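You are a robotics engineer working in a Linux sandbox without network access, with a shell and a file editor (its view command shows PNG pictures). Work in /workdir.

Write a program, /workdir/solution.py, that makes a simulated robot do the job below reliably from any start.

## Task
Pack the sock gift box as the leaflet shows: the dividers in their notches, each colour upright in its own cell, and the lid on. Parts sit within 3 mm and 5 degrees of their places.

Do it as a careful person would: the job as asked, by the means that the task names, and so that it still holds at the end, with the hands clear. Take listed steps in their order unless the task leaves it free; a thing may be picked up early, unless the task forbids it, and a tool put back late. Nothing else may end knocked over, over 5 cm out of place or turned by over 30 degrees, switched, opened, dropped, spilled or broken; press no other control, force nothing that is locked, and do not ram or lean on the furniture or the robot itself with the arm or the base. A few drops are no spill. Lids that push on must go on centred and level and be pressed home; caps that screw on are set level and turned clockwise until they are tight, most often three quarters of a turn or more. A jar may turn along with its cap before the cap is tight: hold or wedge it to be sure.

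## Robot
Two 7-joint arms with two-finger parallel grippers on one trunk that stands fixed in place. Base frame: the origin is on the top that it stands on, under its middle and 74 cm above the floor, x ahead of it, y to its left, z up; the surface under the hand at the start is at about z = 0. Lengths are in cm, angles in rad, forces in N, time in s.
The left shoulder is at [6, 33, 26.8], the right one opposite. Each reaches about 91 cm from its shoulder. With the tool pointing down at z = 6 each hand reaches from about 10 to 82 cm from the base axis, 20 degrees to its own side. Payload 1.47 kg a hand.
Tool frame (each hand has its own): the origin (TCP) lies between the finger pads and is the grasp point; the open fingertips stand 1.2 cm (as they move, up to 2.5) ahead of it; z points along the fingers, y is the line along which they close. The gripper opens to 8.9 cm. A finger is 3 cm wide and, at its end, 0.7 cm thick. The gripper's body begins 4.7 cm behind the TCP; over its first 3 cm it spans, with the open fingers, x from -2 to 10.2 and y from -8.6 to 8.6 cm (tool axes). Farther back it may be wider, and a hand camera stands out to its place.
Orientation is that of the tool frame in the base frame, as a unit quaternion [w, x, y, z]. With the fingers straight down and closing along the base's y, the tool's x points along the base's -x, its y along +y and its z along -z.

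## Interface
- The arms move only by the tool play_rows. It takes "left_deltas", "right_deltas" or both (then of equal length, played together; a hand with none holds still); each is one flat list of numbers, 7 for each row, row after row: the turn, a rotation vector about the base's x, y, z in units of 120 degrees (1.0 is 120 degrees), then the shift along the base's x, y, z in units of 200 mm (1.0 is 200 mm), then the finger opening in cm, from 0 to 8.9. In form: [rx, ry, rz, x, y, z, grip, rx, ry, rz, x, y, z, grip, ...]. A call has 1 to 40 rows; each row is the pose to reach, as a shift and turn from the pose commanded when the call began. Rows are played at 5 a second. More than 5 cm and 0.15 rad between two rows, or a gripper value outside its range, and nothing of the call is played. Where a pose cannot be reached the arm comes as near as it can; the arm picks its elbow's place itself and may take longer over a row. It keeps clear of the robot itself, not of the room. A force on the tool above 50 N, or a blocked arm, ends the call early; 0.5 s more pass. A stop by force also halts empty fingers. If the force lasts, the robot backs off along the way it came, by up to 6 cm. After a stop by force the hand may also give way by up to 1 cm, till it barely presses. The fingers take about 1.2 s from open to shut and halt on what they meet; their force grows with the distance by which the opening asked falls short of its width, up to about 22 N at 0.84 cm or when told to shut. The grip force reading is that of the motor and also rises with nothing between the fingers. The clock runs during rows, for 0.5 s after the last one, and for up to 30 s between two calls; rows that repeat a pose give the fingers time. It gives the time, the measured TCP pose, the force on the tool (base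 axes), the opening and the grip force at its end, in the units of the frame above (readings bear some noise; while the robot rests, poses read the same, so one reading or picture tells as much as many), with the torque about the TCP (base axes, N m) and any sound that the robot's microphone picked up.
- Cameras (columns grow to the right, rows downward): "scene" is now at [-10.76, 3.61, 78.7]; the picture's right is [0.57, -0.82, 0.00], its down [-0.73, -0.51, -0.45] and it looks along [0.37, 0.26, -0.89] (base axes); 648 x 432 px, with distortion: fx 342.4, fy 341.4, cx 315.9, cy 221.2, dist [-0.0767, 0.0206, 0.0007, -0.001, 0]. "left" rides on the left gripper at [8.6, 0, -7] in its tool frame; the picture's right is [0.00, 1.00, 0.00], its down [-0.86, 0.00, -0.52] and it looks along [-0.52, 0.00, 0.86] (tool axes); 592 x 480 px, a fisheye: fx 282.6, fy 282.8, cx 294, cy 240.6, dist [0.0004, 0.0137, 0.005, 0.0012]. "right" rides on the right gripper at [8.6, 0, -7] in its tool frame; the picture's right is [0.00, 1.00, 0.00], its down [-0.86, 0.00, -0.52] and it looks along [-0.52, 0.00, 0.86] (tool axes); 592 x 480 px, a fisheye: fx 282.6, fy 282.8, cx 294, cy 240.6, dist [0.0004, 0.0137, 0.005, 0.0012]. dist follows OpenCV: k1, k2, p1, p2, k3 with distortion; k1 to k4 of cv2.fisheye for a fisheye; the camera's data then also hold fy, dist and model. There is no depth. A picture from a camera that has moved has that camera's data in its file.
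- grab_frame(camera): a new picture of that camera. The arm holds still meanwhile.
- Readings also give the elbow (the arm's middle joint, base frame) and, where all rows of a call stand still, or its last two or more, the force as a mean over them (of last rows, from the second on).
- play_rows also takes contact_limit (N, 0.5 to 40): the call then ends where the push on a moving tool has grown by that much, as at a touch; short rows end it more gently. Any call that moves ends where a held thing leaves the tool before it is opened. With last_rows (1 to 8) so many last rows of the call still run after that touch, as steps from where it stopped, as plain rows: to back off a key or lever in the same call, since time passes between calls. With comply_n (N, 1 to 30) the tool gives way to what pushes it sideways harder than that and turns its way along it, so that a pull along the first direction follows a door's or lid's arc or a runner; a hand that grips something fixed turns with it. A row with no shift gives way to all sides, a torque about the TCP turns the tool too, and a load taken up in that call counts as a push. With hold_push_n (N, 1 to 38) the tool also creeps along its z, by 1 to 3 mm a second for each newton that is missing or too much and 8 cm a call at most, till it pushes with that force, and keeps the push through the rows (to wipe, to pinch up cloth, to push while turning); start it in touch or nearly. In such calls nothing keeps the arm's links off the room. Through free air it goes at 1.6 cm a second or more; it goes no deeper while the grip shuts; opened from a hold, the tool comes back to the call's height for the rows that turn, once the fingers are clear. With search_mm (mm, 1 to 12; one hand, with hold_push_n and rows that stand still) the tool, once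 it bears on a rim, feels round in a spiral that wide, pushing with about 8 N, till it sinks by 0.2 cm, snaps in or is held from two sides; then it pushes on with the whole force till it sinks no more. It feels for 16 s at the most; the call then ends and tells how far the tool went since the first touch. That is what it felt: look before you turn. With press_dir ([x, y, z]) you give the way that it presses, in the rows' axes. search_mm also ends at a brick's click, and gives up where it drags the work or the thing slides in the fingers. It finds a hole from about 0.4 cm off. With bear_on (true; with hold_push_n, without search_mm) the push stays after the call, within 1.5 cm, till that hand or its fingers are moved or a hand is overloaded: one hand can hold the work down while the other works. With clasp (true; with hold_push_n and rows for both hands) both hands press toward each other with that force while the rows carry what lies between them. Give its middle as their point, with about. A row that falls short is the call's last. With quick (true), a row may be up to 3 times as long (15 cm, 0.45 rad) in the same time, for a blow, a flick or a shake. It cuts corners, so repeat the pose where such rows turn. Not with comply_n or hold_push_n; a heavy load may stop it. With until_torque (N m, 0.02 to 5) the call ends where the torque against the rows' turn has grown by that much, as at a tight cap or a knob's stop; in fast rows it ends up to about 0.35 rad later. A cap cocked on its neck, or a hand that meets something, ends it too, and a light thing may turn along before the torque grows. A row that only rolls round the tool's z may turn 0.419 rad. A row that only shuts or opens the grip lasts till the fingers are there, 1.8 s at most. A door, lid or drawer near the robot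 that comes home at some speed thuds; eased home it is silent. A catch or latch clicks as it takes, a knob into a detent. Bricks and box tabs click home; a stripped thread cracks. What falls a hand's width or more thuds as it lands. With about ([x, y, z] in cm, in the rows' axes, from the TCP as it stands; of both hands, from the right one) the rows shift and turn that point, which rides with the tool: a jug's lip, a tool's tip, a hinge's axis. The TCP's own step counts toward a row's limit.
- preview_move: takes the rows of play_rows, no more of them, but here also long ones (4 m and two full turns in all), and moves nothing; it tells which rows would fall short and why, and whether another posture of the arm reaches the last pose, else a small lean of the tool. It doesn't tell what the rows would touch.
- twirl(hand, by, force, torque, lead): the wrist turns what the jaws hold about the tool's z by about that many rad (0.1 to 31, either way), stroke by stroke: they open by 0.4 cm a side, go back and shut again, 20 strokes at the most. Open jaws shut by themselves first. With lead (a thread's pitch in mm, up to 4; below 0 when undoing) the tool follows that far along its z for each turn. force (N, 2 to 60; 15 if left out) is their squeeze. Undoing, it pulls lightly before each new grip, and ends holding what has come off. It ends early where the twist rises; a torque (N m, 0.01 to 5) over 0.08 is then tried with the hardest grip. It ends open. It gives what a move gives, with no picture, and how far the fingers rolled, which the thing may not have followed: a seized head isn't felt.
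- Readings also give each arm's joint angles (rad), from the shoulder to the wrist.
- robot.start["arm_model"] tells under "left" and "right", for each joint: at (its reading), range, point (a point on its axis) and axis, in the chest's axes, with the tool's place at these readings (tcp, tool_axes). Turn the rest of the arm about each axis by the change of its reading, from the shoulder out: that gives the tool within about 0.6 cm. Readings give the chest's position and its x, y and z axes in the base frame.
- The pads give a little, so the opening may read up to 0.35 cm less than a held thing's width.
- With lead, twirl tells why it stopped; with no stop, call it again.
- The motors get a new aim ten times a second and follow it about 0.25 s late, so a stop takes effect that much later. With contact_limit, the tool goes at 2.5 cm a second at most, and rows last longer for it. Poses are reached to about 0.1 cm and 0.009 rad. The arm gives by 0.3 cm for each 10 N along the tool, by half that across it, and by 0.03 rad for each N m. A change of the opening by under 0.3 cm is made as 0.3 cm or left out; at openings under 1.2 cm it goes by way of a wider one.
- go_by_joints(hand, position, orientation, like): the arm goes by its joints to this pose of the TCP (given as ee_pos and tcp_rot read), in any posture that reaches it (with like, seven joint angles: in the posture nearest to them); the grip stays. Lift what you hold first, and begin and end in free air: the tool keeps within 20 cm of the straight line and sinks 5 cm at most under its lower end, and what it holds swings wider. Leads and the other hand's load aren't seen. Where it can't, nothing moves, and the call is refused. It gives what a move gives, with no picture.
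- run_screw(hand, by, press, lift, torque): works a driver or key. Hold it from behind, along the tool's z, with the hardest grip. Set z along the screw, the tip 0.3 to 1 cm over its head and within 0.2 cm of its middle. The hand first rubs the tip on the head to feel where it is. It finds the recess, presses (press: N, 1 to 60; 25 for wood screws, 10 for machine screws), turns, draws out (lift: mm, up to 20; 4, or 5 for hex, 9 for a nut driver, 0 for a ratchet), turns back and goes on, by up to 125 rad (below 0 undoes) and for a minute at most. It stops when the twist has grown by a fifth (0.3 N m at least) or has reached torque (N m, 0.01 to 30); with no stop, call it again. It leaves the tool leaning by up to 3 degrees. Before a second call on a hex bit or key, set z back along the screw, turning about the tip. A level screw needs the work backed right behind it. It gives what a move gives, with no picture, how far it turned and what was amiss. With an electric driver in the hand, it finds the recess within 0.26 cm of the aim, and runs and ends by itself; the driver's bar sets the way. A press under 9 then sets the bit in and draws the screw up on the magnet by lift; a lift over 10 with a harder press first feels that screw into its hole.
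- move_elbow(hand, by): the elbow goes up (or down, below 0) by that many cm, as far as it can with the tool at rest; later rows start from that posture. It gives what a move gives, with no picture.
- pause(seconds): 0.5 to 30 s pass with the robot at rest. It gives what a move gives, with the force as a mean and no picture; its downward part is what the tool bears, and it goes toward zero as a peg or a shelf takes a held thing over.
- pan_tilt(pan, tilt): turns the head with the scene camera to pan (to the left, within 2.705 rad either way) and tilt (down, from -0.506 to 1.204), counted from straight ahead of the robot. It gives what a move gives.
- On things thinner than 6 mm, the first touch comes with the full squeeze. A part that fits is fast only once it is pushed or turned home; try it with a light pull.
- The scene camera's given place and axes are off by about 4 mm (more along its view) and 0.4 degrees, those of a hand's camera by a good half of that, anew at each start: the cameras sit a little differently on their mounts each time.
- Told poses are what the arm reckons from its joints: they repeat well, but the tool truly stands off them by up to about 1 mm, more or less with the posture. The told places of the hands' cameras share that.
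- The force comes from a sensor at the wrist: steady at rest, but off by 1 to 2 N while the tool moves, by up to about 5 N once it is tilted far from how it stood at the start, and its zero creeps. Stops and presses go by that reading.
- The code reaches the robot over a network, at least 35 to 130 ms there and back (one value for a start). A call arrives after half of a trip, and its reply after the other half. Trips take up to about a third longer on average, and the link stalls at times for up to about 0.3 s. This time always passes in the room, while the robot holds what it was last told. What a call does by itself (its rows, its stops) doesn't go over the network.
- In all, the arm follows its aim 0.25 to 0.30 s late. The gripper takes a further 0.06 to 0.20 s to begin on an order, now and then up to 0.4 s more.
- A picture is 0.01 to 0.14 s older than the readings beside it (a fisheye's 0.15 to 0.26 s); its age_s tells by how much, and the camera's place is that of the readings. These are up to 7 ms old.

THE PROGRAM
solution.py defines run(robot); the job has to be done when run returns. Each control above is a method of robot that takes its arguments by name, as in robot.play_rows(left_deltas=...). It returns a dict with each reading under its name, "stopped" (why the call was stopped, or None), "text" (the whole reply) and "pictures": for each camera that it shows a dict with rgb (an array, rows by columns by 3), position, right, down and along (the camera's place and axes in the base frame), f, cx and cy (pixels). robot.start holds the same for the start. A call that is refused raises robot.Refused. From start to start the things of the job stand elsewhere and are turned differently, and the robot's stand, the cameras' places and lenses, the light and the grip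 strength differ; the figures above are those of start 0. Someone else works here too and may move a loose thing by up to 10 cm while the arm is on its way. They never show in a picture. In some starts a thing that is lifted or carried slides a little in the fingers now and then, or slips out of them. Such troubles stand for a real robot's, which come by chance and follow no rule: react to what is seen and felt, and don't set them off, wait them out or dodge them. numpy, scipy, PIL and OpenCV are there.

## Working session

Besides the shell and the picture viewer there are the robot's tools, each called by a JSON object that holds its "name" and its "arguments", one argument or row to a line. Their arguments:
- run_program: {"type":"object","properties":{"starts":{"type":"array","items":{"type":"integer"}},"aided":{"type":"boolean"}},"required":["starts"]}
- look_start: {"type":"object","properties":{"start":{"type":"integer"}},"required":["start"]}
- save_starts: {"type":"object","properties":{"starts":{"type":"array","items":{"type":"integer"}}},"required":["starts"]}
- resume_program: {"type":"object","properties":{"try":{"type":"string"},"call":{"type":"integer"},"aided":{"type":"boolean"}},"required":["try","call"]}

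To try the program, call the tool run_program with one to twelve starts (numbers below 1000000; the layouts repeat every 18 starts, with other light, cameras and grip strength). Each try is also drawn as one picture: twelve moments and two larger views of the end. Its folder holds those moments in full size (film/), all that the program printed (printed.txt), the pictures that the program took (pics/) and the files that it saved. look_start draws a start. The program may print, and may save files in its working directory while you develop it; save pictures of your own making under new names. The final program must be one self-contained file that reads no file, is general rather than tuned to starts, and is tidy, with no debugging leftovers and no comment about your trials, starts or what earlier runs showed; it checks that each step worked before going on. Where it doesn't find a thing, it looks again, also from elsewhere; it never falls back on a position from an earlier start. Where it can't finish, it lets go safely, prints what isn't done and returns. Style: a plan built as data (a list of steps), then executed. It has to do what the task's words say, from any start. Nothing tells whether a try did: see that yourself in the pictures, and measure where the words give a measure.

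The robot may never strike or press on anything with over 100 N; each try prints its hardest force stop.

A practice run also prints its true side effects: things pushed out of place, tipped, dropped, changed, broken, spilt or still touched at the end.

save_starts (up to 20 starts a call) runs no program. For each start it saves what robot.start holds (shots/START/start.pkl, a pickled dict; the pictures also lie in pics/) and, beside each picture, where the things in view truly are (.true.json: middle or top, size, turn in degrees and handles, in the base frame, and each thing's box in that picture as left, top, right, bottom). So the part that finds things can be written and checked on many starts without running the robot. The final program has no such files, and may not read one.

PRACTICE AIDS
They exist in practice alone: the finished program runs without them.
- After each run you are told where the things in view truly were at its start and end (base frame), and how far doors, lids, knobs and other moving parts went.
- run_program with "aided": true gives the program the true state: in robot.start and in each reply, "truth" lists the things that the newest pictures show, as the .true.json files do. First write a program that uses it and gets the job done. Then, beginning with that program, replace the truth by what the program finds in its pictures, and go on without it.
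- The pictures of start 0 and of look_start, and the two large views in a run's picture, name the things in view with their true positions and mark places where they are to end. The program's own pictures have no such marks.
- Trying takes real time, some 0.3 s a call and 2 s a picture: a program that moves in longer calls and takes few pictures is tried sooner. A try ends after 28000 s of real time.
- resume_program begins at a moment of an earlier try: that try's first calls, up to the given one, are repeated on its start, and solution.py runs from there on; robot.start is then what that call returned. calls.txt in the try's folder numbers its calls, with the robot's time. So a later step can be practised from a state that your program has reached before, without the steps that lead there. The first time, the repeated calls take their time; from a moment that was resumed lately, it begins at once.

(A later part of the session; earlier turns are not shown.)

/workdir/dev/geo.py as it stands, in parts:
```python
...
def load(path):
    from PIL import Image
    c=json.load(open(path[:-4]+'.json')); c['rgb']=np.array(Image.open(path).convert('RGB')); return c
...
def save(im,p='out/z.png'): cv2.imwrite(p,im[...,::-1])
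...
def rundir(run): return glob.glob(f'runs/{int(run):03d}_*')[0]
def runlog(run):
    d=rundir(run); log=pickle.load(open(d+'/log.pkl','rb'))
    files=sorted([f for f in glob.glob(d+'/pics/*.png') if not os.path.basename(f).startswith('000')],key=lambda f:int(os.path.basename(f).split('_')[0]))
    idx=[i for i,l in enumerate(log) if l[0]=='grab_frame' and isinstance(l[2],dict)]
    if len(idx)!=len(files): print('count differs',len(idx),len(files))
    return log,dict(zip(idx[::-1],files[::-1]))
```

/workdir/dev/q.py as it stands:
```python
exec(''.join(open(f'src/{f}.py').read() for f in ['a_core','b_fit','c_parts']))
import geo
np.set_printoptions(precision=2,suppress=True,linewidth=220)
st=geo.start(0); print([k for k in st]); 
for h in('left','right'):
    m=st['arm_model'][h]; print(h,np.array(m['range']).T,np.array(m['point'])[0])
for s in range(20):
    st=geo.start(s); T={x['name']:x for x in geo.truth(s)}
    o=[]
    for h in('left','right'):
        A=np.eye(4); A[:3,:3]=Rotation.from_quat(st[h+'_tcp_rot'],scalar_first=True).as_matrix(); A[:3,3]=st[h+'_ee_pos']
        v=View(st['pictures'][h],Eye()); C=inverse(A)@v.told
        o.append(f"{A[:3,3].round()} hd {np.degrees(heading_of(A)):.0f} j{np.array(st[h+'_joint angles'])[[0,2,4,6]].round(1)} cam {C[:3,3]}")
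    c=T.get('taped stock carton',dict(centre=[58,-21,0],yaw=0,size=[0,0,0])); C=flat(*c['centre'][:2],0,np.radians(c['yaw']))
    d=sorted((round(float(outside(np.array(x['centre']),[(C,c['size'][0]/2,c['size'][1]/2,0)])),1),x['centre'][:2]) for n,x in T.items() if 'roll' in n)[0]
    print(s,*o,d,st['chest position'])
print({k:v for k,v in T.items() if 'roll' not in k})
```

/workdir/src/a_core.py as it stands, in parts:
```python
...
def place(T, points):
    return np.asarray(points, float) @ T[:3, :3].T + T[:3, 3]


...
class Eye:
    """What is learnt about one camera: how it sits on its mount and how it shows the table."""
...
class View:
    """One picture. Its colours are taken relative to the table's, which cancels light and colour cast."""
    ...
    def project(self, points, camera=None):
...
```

View /workdir/out/z.png

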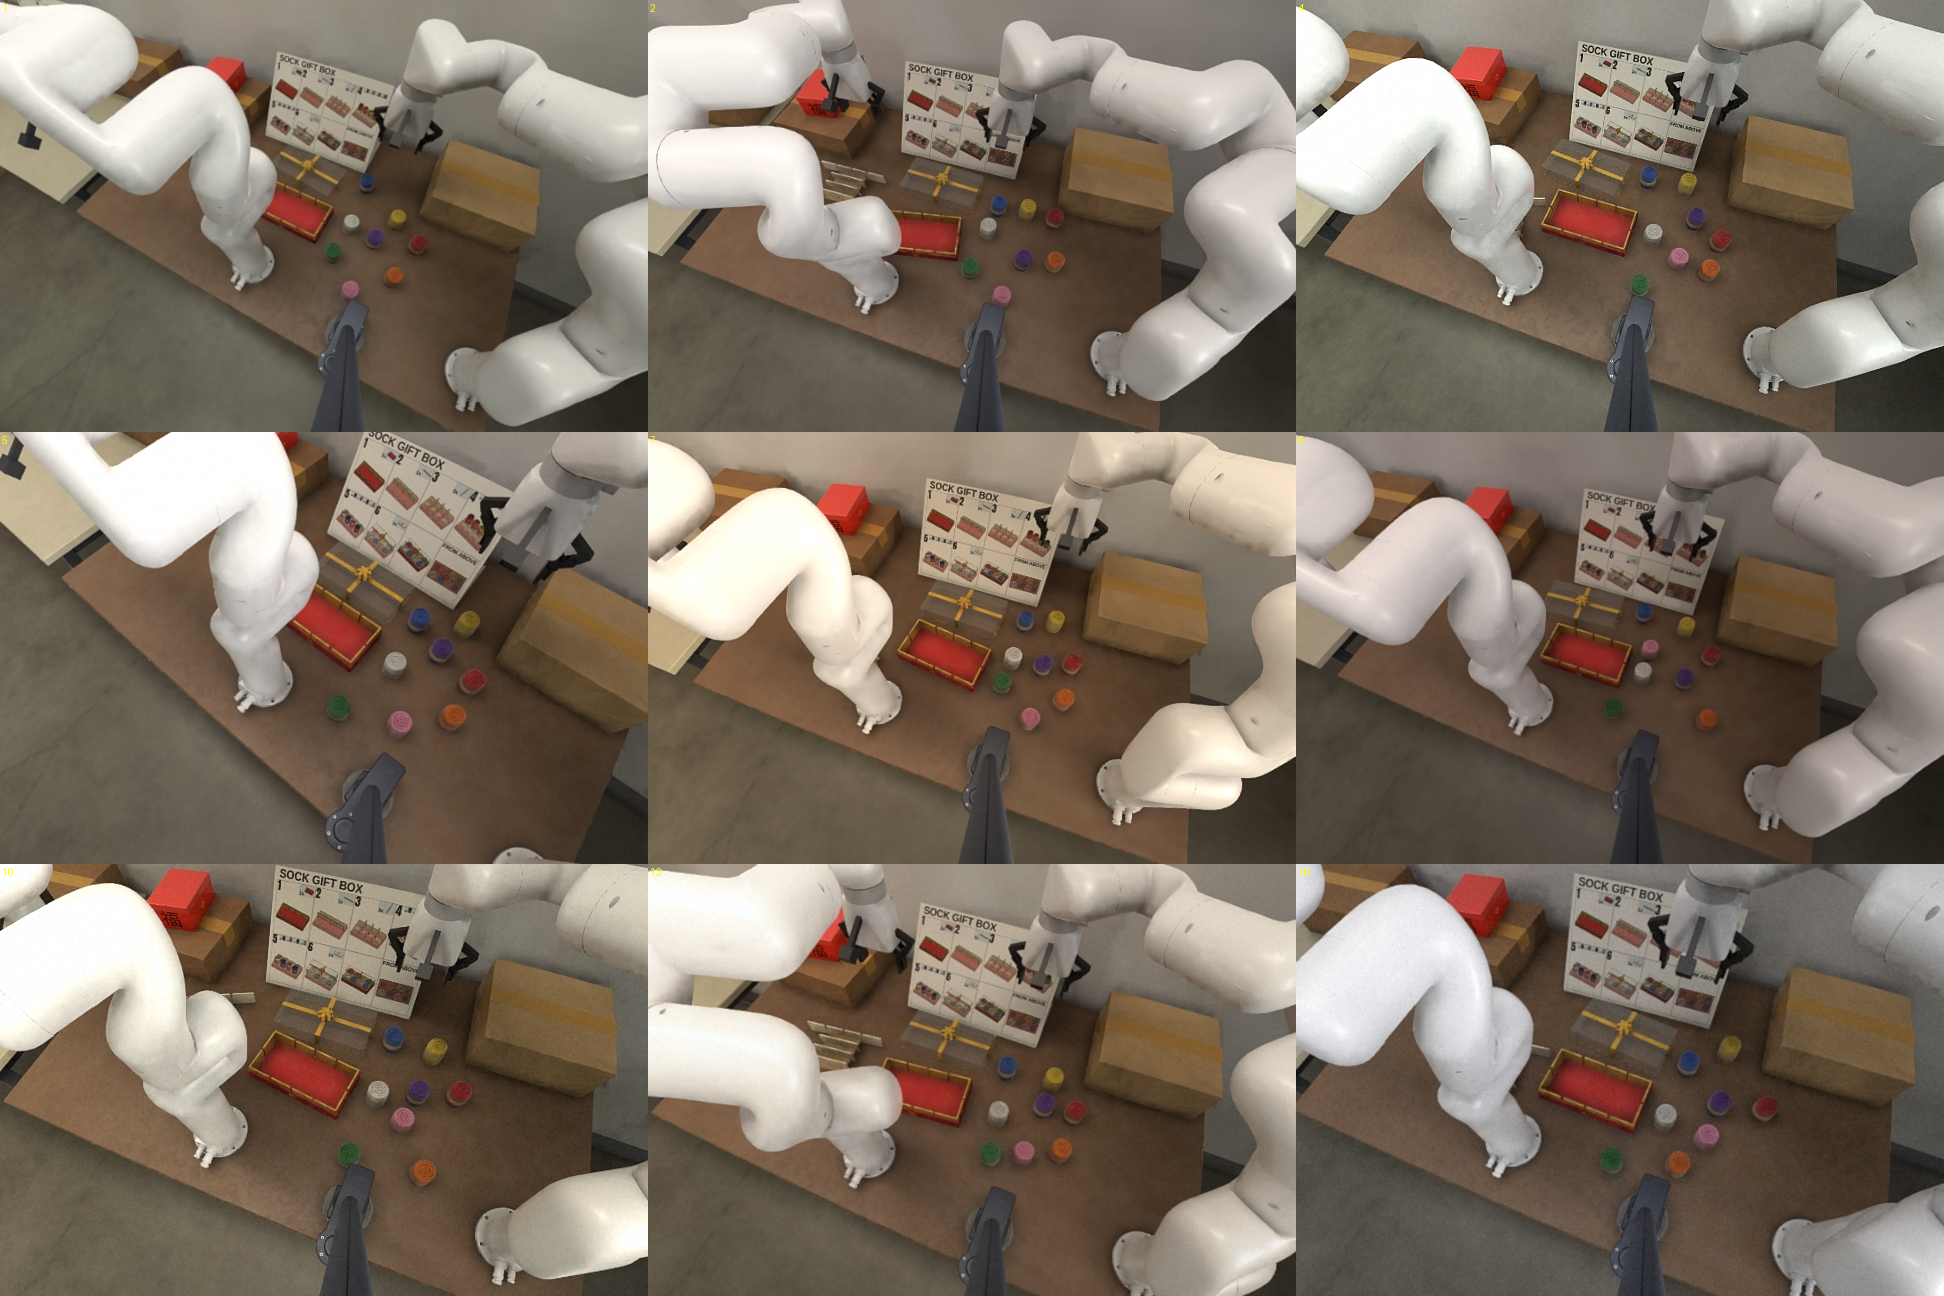

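```bash
cd /workdir && sed -i "s/    c=T\['taped stock carton'\]/    c=T.get('taped stock carton',dict(centre=[58,-21,0],yaw=0,size=[0,0,0]))/" dev/q.py && python3 dev/q.py | tail -n +7 | cut -c1-900
```

```text
1 [ 7. 73. 33.] hd -0 j[-1.5 -0.  -0.   1.6] cam [ 8.59 -0.05 -7.14] [46.  8. 27.] hd -0 j[ 0.7  0.1 -0.  -2.3] cam [ 8.61 -0.02 -7.01] (8.8, [38.2, -0.3]) [0.01, 0.01, 26.78]
2 [41. 47. 29.] hd -0 j[-0.6  0.2  0.1  2.7] cam [ 8.57  0.03 -7.07] [46.  8. 25.] hd -0 j[ 0.7  0.1 -0.  -2.3] cam [ 8.56  0.   -7.05] (21.0, [39.7, -10.8]) [-0.0, 0.01, 26.79]
3 [41. 34. 30.] hd 0 j[ 1.  -0.8 -0.5 -2.7] cam [ 8.51 -0.04 -7.12] [53.  0. 27.] hd -0 j[ 0.3  0.4 -0.1 -2.4] cam [ 8.52 -0.05 -7.04] (19.8, [40.1, -12.5]) [0.01, 0.01, 26.79]
4 [11. 73. 28.] hd 0 j[-1.4 -0.  -0.   1.7] cam [ 8.6  -0.03 -7.12] [46.  0. 30.] hd -0 j[ 0.5  0.2 -0.  -2.4] cam [ 8.61 -0.01 -7.04] (21.4, [45.9, -3.4]) [-0.02, 0.01, 26.8]
5 [ 7. 73. 35.] hd -0 j[-1.5 -0.  -0.   1.6] cam [ 8.58 -0.07 -7.1 ] [39.  4. 35.] hd -0 j[ 0.8  0.1 -0.  -2.3] cam [ 8.57 -0.07 -7.03] (10.2, [34.5, -4.4]) [-0.02, 0.02, 26.8]
6 [ 9. 73. 35.] hd -0 j[-1.4 -0.  -0.   1.7] cam [ 8.63 -0.01 -7.18] [50.  2. 29.] hd -0 j[ 0.4  0.3 -0.1 -2.4] cam [ 8.62  0.01 -7.02] (8.6, [35.9, -16.5]) [-0.01, 0.01, 26.8]
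7 [ 9. 73. 27.] hd -0 j[-1.5 -0.  -0.   1.7] cam [ 8.67  0.02 -7.16] [53. -2. 26.] hd -0 j[ 0.2  0.5 -0.2 -2.4] cam [ 8.62  0.05 -7.03] (9.4, [45.8, -7.0]) [-0.01, -0.0, 26.81]
8 [ 7. 73. 33.] hd -0 j[-1.5 -0.  -0.   1.6] cam [ 8.6  -0.01 -7.1 ] [46.  8. 30.] hd 0 j[ 0.7  0.1 -0.  -2.3] cam [ 8.62 -0.02 -7.02] (23.9, [36.5, -10.5]) [-0.0, -0.02, 26.77]
9 [37. 42. 31.] hd -0 j[-0.7  0.3  0.2  2.7] cam [ 8.54  0.07 -7.14] [46.  1. 35.] hd -0 j[ 0.6  0.1 -0.  -2.4] cam [ 8.51  0.02 -7.02] (23.9, [38.8, -6.8]) [0.0, 0.0, 26.79]
10 [21. 70. 29.] hd -0 j[-1.2 -0.  -0.   2. ] cam [ 8.6  -0.07 -7.17] [46.  1. 25.] hd 0 j[ 0.5  0.2 -0.  -2.4] cam [ 8.61 -0.01 -7.  ] (19.6, [43.1, -8.2]) [0.01, 0.0, 26.81]
11 [ 7. 73. 26.] hd -0 j[-1.5 -0.  -0.   1.6] cam [ 8.56  0.09 -7.13] [ 55. -33.  22.] hd -0 j[ 1.8 -1.5 -0.8 -2.6] cam [ 8.52  0.05 -7.03] (11.0, [33.5, -15.6]) [0.0, 0.01, 26.78]
12 [ 7. 73. 26.] hd -0 j[-1.6  0.   0.   1.6] cam [ 8.58  0.08 -7.14] [46.  2. 28.] hd -0 j[ 0.6  0.2 -0.  -2.4] cam [ 8.54  0.04 -7.04] (8.4, [36.1, -6.6]) [-0.02, 0.01, 26.79]
13 [39. 41. 31.] hd -0 j[-0.5  0.2  0.1  2.8] cam [ 8.56 -0.05 -7.11] [49.  7. 27.] hd -0 j[ 0.7  0.1 -0.  -2.4] cam [ 8.59 -0.05 -7.05] (24.6, [41.2, -3.0]) [0.0, 0.01, 26.81]
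14 [34. 47. 35.] hd -0 j[-0.8  0.2  0.1  2.5] cam [ 8.49 -0.07 -7.16] [46.  1. 35.] hd -0 j[ 0.5  0.2 -0.  -2.4] cam [ 8.54 -0.07 -7.03] (8.8, [35.8, -5.3]) [0.0, 0.0, 26.81]
15 [ 7. 73. 35.] hd -0 j[-1.5 -0.  -0.   1.6] cam [ 8.61  0.06 -7.11] [46.  0. 28.] hd -0 j[ 0.5  0.2 -0.  -2.4] cam [ 8.6   0.05 -7.  ] (10.7, [33.9, -14.6]) [-0.01, -0.01, 26.81]
16 [ 7. 73. 32.] hd -0 j[-1.5 -0.  -0.   1.6] cam [ 8.62  0.05 -7.12] [39.  7. 33.] hd -0 j[ 0.8  0.1 -0.  -2.3] cam [ 8.6   0.04 -7.05] (18.4, [46.0, -7.0]) [-0.02, -0.02, 26.79]
17 [40. 50. 30.] hd -0 j[-0.8  0.3  0.1  2.6] cam [ 8.56  0.07 -7.11] [56. -2. 26.] hd 0 j[ 0.1  0.5 -0.2 -2.5] cam [ 8.52  0.04 -7.05] (23.1, [39.6, -7.0]) [0.0, -0.0, 26.81]
18 [ 7. 73. 27.] hd -0 j[-1.5 -0.  -0.   1.6] cam [ 8.52  0.01 -7.14] [46.  3. 34.] hd -0 j[ 0.6  0.1 -0.  -2.4] cam [ 8.49 -0.02 -7.04] (10.0, [38.0, 1.1]) [0.01, 0.0, 26.79]
19 [33. 47. 35.] hd 0 j[-0.9  0.3  0.2  2.5] cam [ 8.65  0.01 -7.16] [46.  2. 28.] hd -0 j[ 0.6  0.2 -0.  -2.4] cam [ 8.63  0.02 -7.02] (8.8, [38.2, -0.3]) [0.0, -0.0, 26.8]
{'sock box': {'name': 'sock box', 'centre': [26.8, 31.5, 2.2], 'size': [24.5, 12.9, 4.4], 'yaw': -91.0, 'tilt': 0, 'foot_top_z': [0.0, 4.4], 'box': [393, -55, 614, 124]}, 'long divider': {'name': 'long divider', 'centre': [27.1, 57.1, 3.1], 'size': [23.5, 0.3, 3.8], 'yaw': -115.0, 'tilt': 0, 'foot_top_z': [1.2, 5.0], 'box': [581, 32, 596, 60]}, 'short divider': {'name': 'short divider', 'centre': [24.0, 58.6, 3.1], 'size': [11.9, 0.3, 3.8], 'yaw': -115.0, 'tilt': 0, 'foot_top_z': [1.2, 5.0]}, 'sock box lid': {'name': 'sock box lid', 'centre': [43.3, 34.2, 3.2], 'size': [24.4, 12.8, 6.4], 'yaw': -97.0, 'tilt': 0, 'foot_top_z': [0.0, 6.4], 'box': [415, 76, 587, 215]}, 'taped stock carton': {'name': 'taped stock carton', 'centre': [58.0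, -21.0, 6.5], 'size': [30.0, 26.0, 13.0], 'yaw': -88.0, 'tilt': 0, 'foot_top_z': [0.0, 13.0], 'box': [-2, 140, 246, 363]}, 'slotted block': {'name': 'slotte
```

```bash
cd /workdir && cat > dev/q.py <<'E'
exec(''.join(open(f'src/{f}.py').read() for f in ['a_core','b_fit','c_parts']))
import geo
log,F=geo.runlog(5); e=Eye(); View(geo.load(geo.rundir(5)+'/pics/000_left.png'),e)
def block(xs,ys,zs): return np.array(list(itertools.product(xs,ys,zs)),float)
def hand(w):
    tip=2.5-1.3*(w/8.9)**2.5; y=w/2
    P=[]
    for s in(1,-1):
        P+=[block((-1.5,1.5),(s*y,s*(y+.7)),(tip,tip-6)),block((-1.5,1.5),(s*y,s*(y+1.15)),(tip-1.6,tip-6)),
            np.vstack([block((-1.5,1.5),(s*y,s*(y+2.2)),(tip-4,tip-6)),block((-1.5,1.5),(s*2,s*(y+4.2)),(-5.5,))])]
    return P
ims=[]
for i in (4,57,69,98,116,91):
    p=geo.load(F[i]); v=View(p,e); r=log[i][2]
    A=np.eye(4); A[:3,:3]=Rotation.from_quat(r['left_tcp_rot'],scalar_first=True).as_matrix(); A[:3,3]=r['left_ee_pos']
    im=cv2.resize((255*(p['rgb']/255.)**.55).astype(np.uint8),None,fx=1.6,fy=1.6,interpolation=cv2.INTER_CUBIC)
    for b in hand(r['left_grip_width']):
        h=cv2.convexHull(((v.project(place(A,b))+.5)*1.6-.5).round().astype(np.int32)); cv2.polylines(im,[h],True,(0,255,0),1)
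    ims.append(im[380:,:])
geo.save(np.vstack([np.hstack(ims[k:k+2]) for k in (0,2,4)]))
print(log[4][2].keys())
E
python3 dev/q.py
```

```text
Traceback (most recent call last):
  File "/workdir/dev/q.py", line 15, in <module>
    A=np.eye(4); A[:3,:3]=Rotation.from_quat(r['left_tcp_rot'],scalar_first=True).as_matrix(); A[:3,3]=r['left_ee_pos']
                                             ~^^^^^^^^^^^^^^^^
KeyError: 'left_tcp_rot'
```

View /workdir/out/z.png

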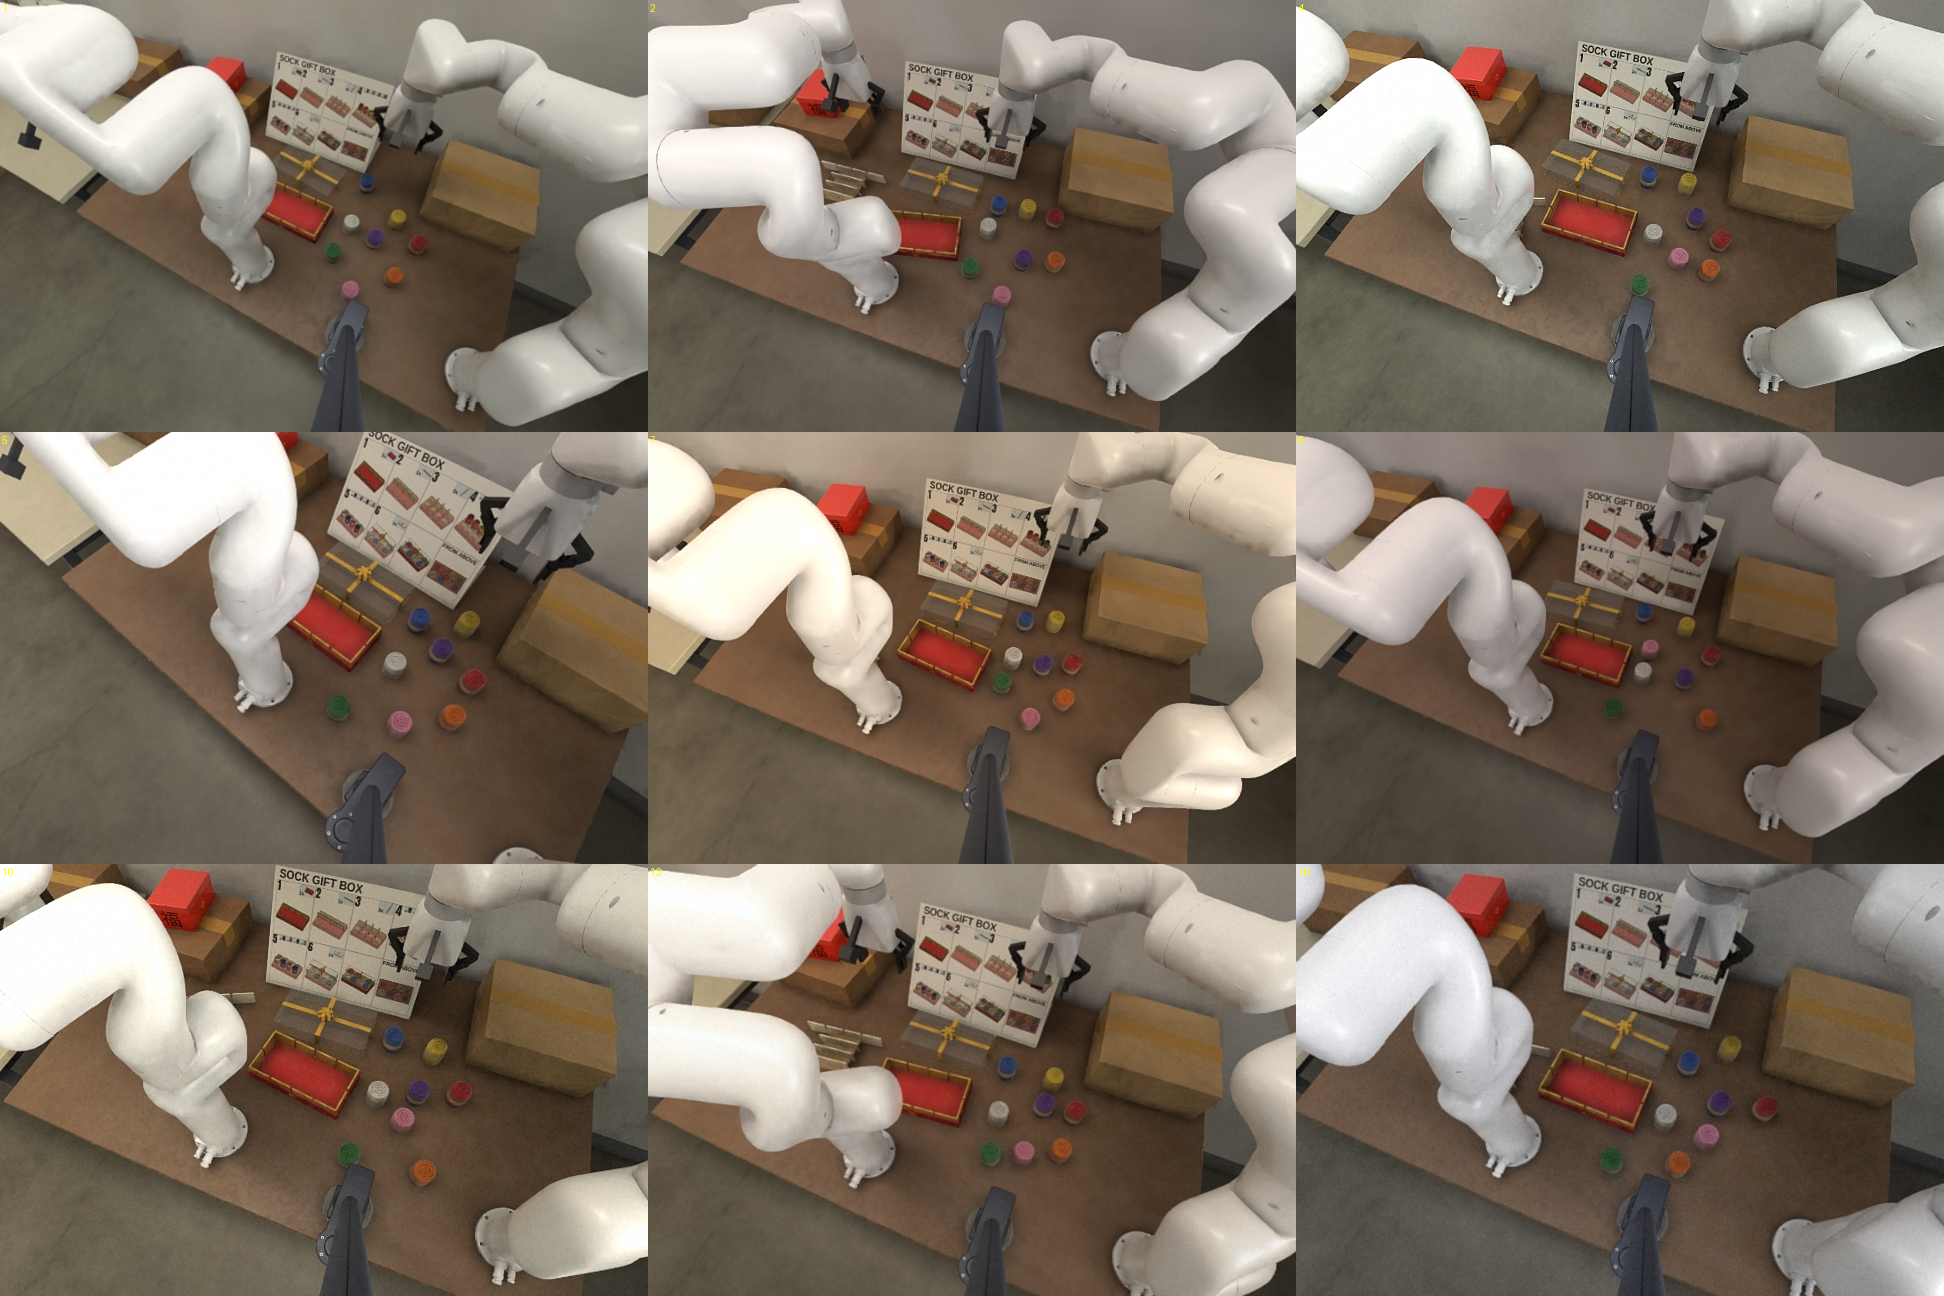

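```bash
cd /workdir && rm out/z.png; sed -i "s/r=log\[i\]\[2\]/r=log[i-1][2]/" dev/q.py && python3 dev/q.py
```

```text
dict_keys(['stopped', 'text', 'taken', 'truth', 'pictures'])
```

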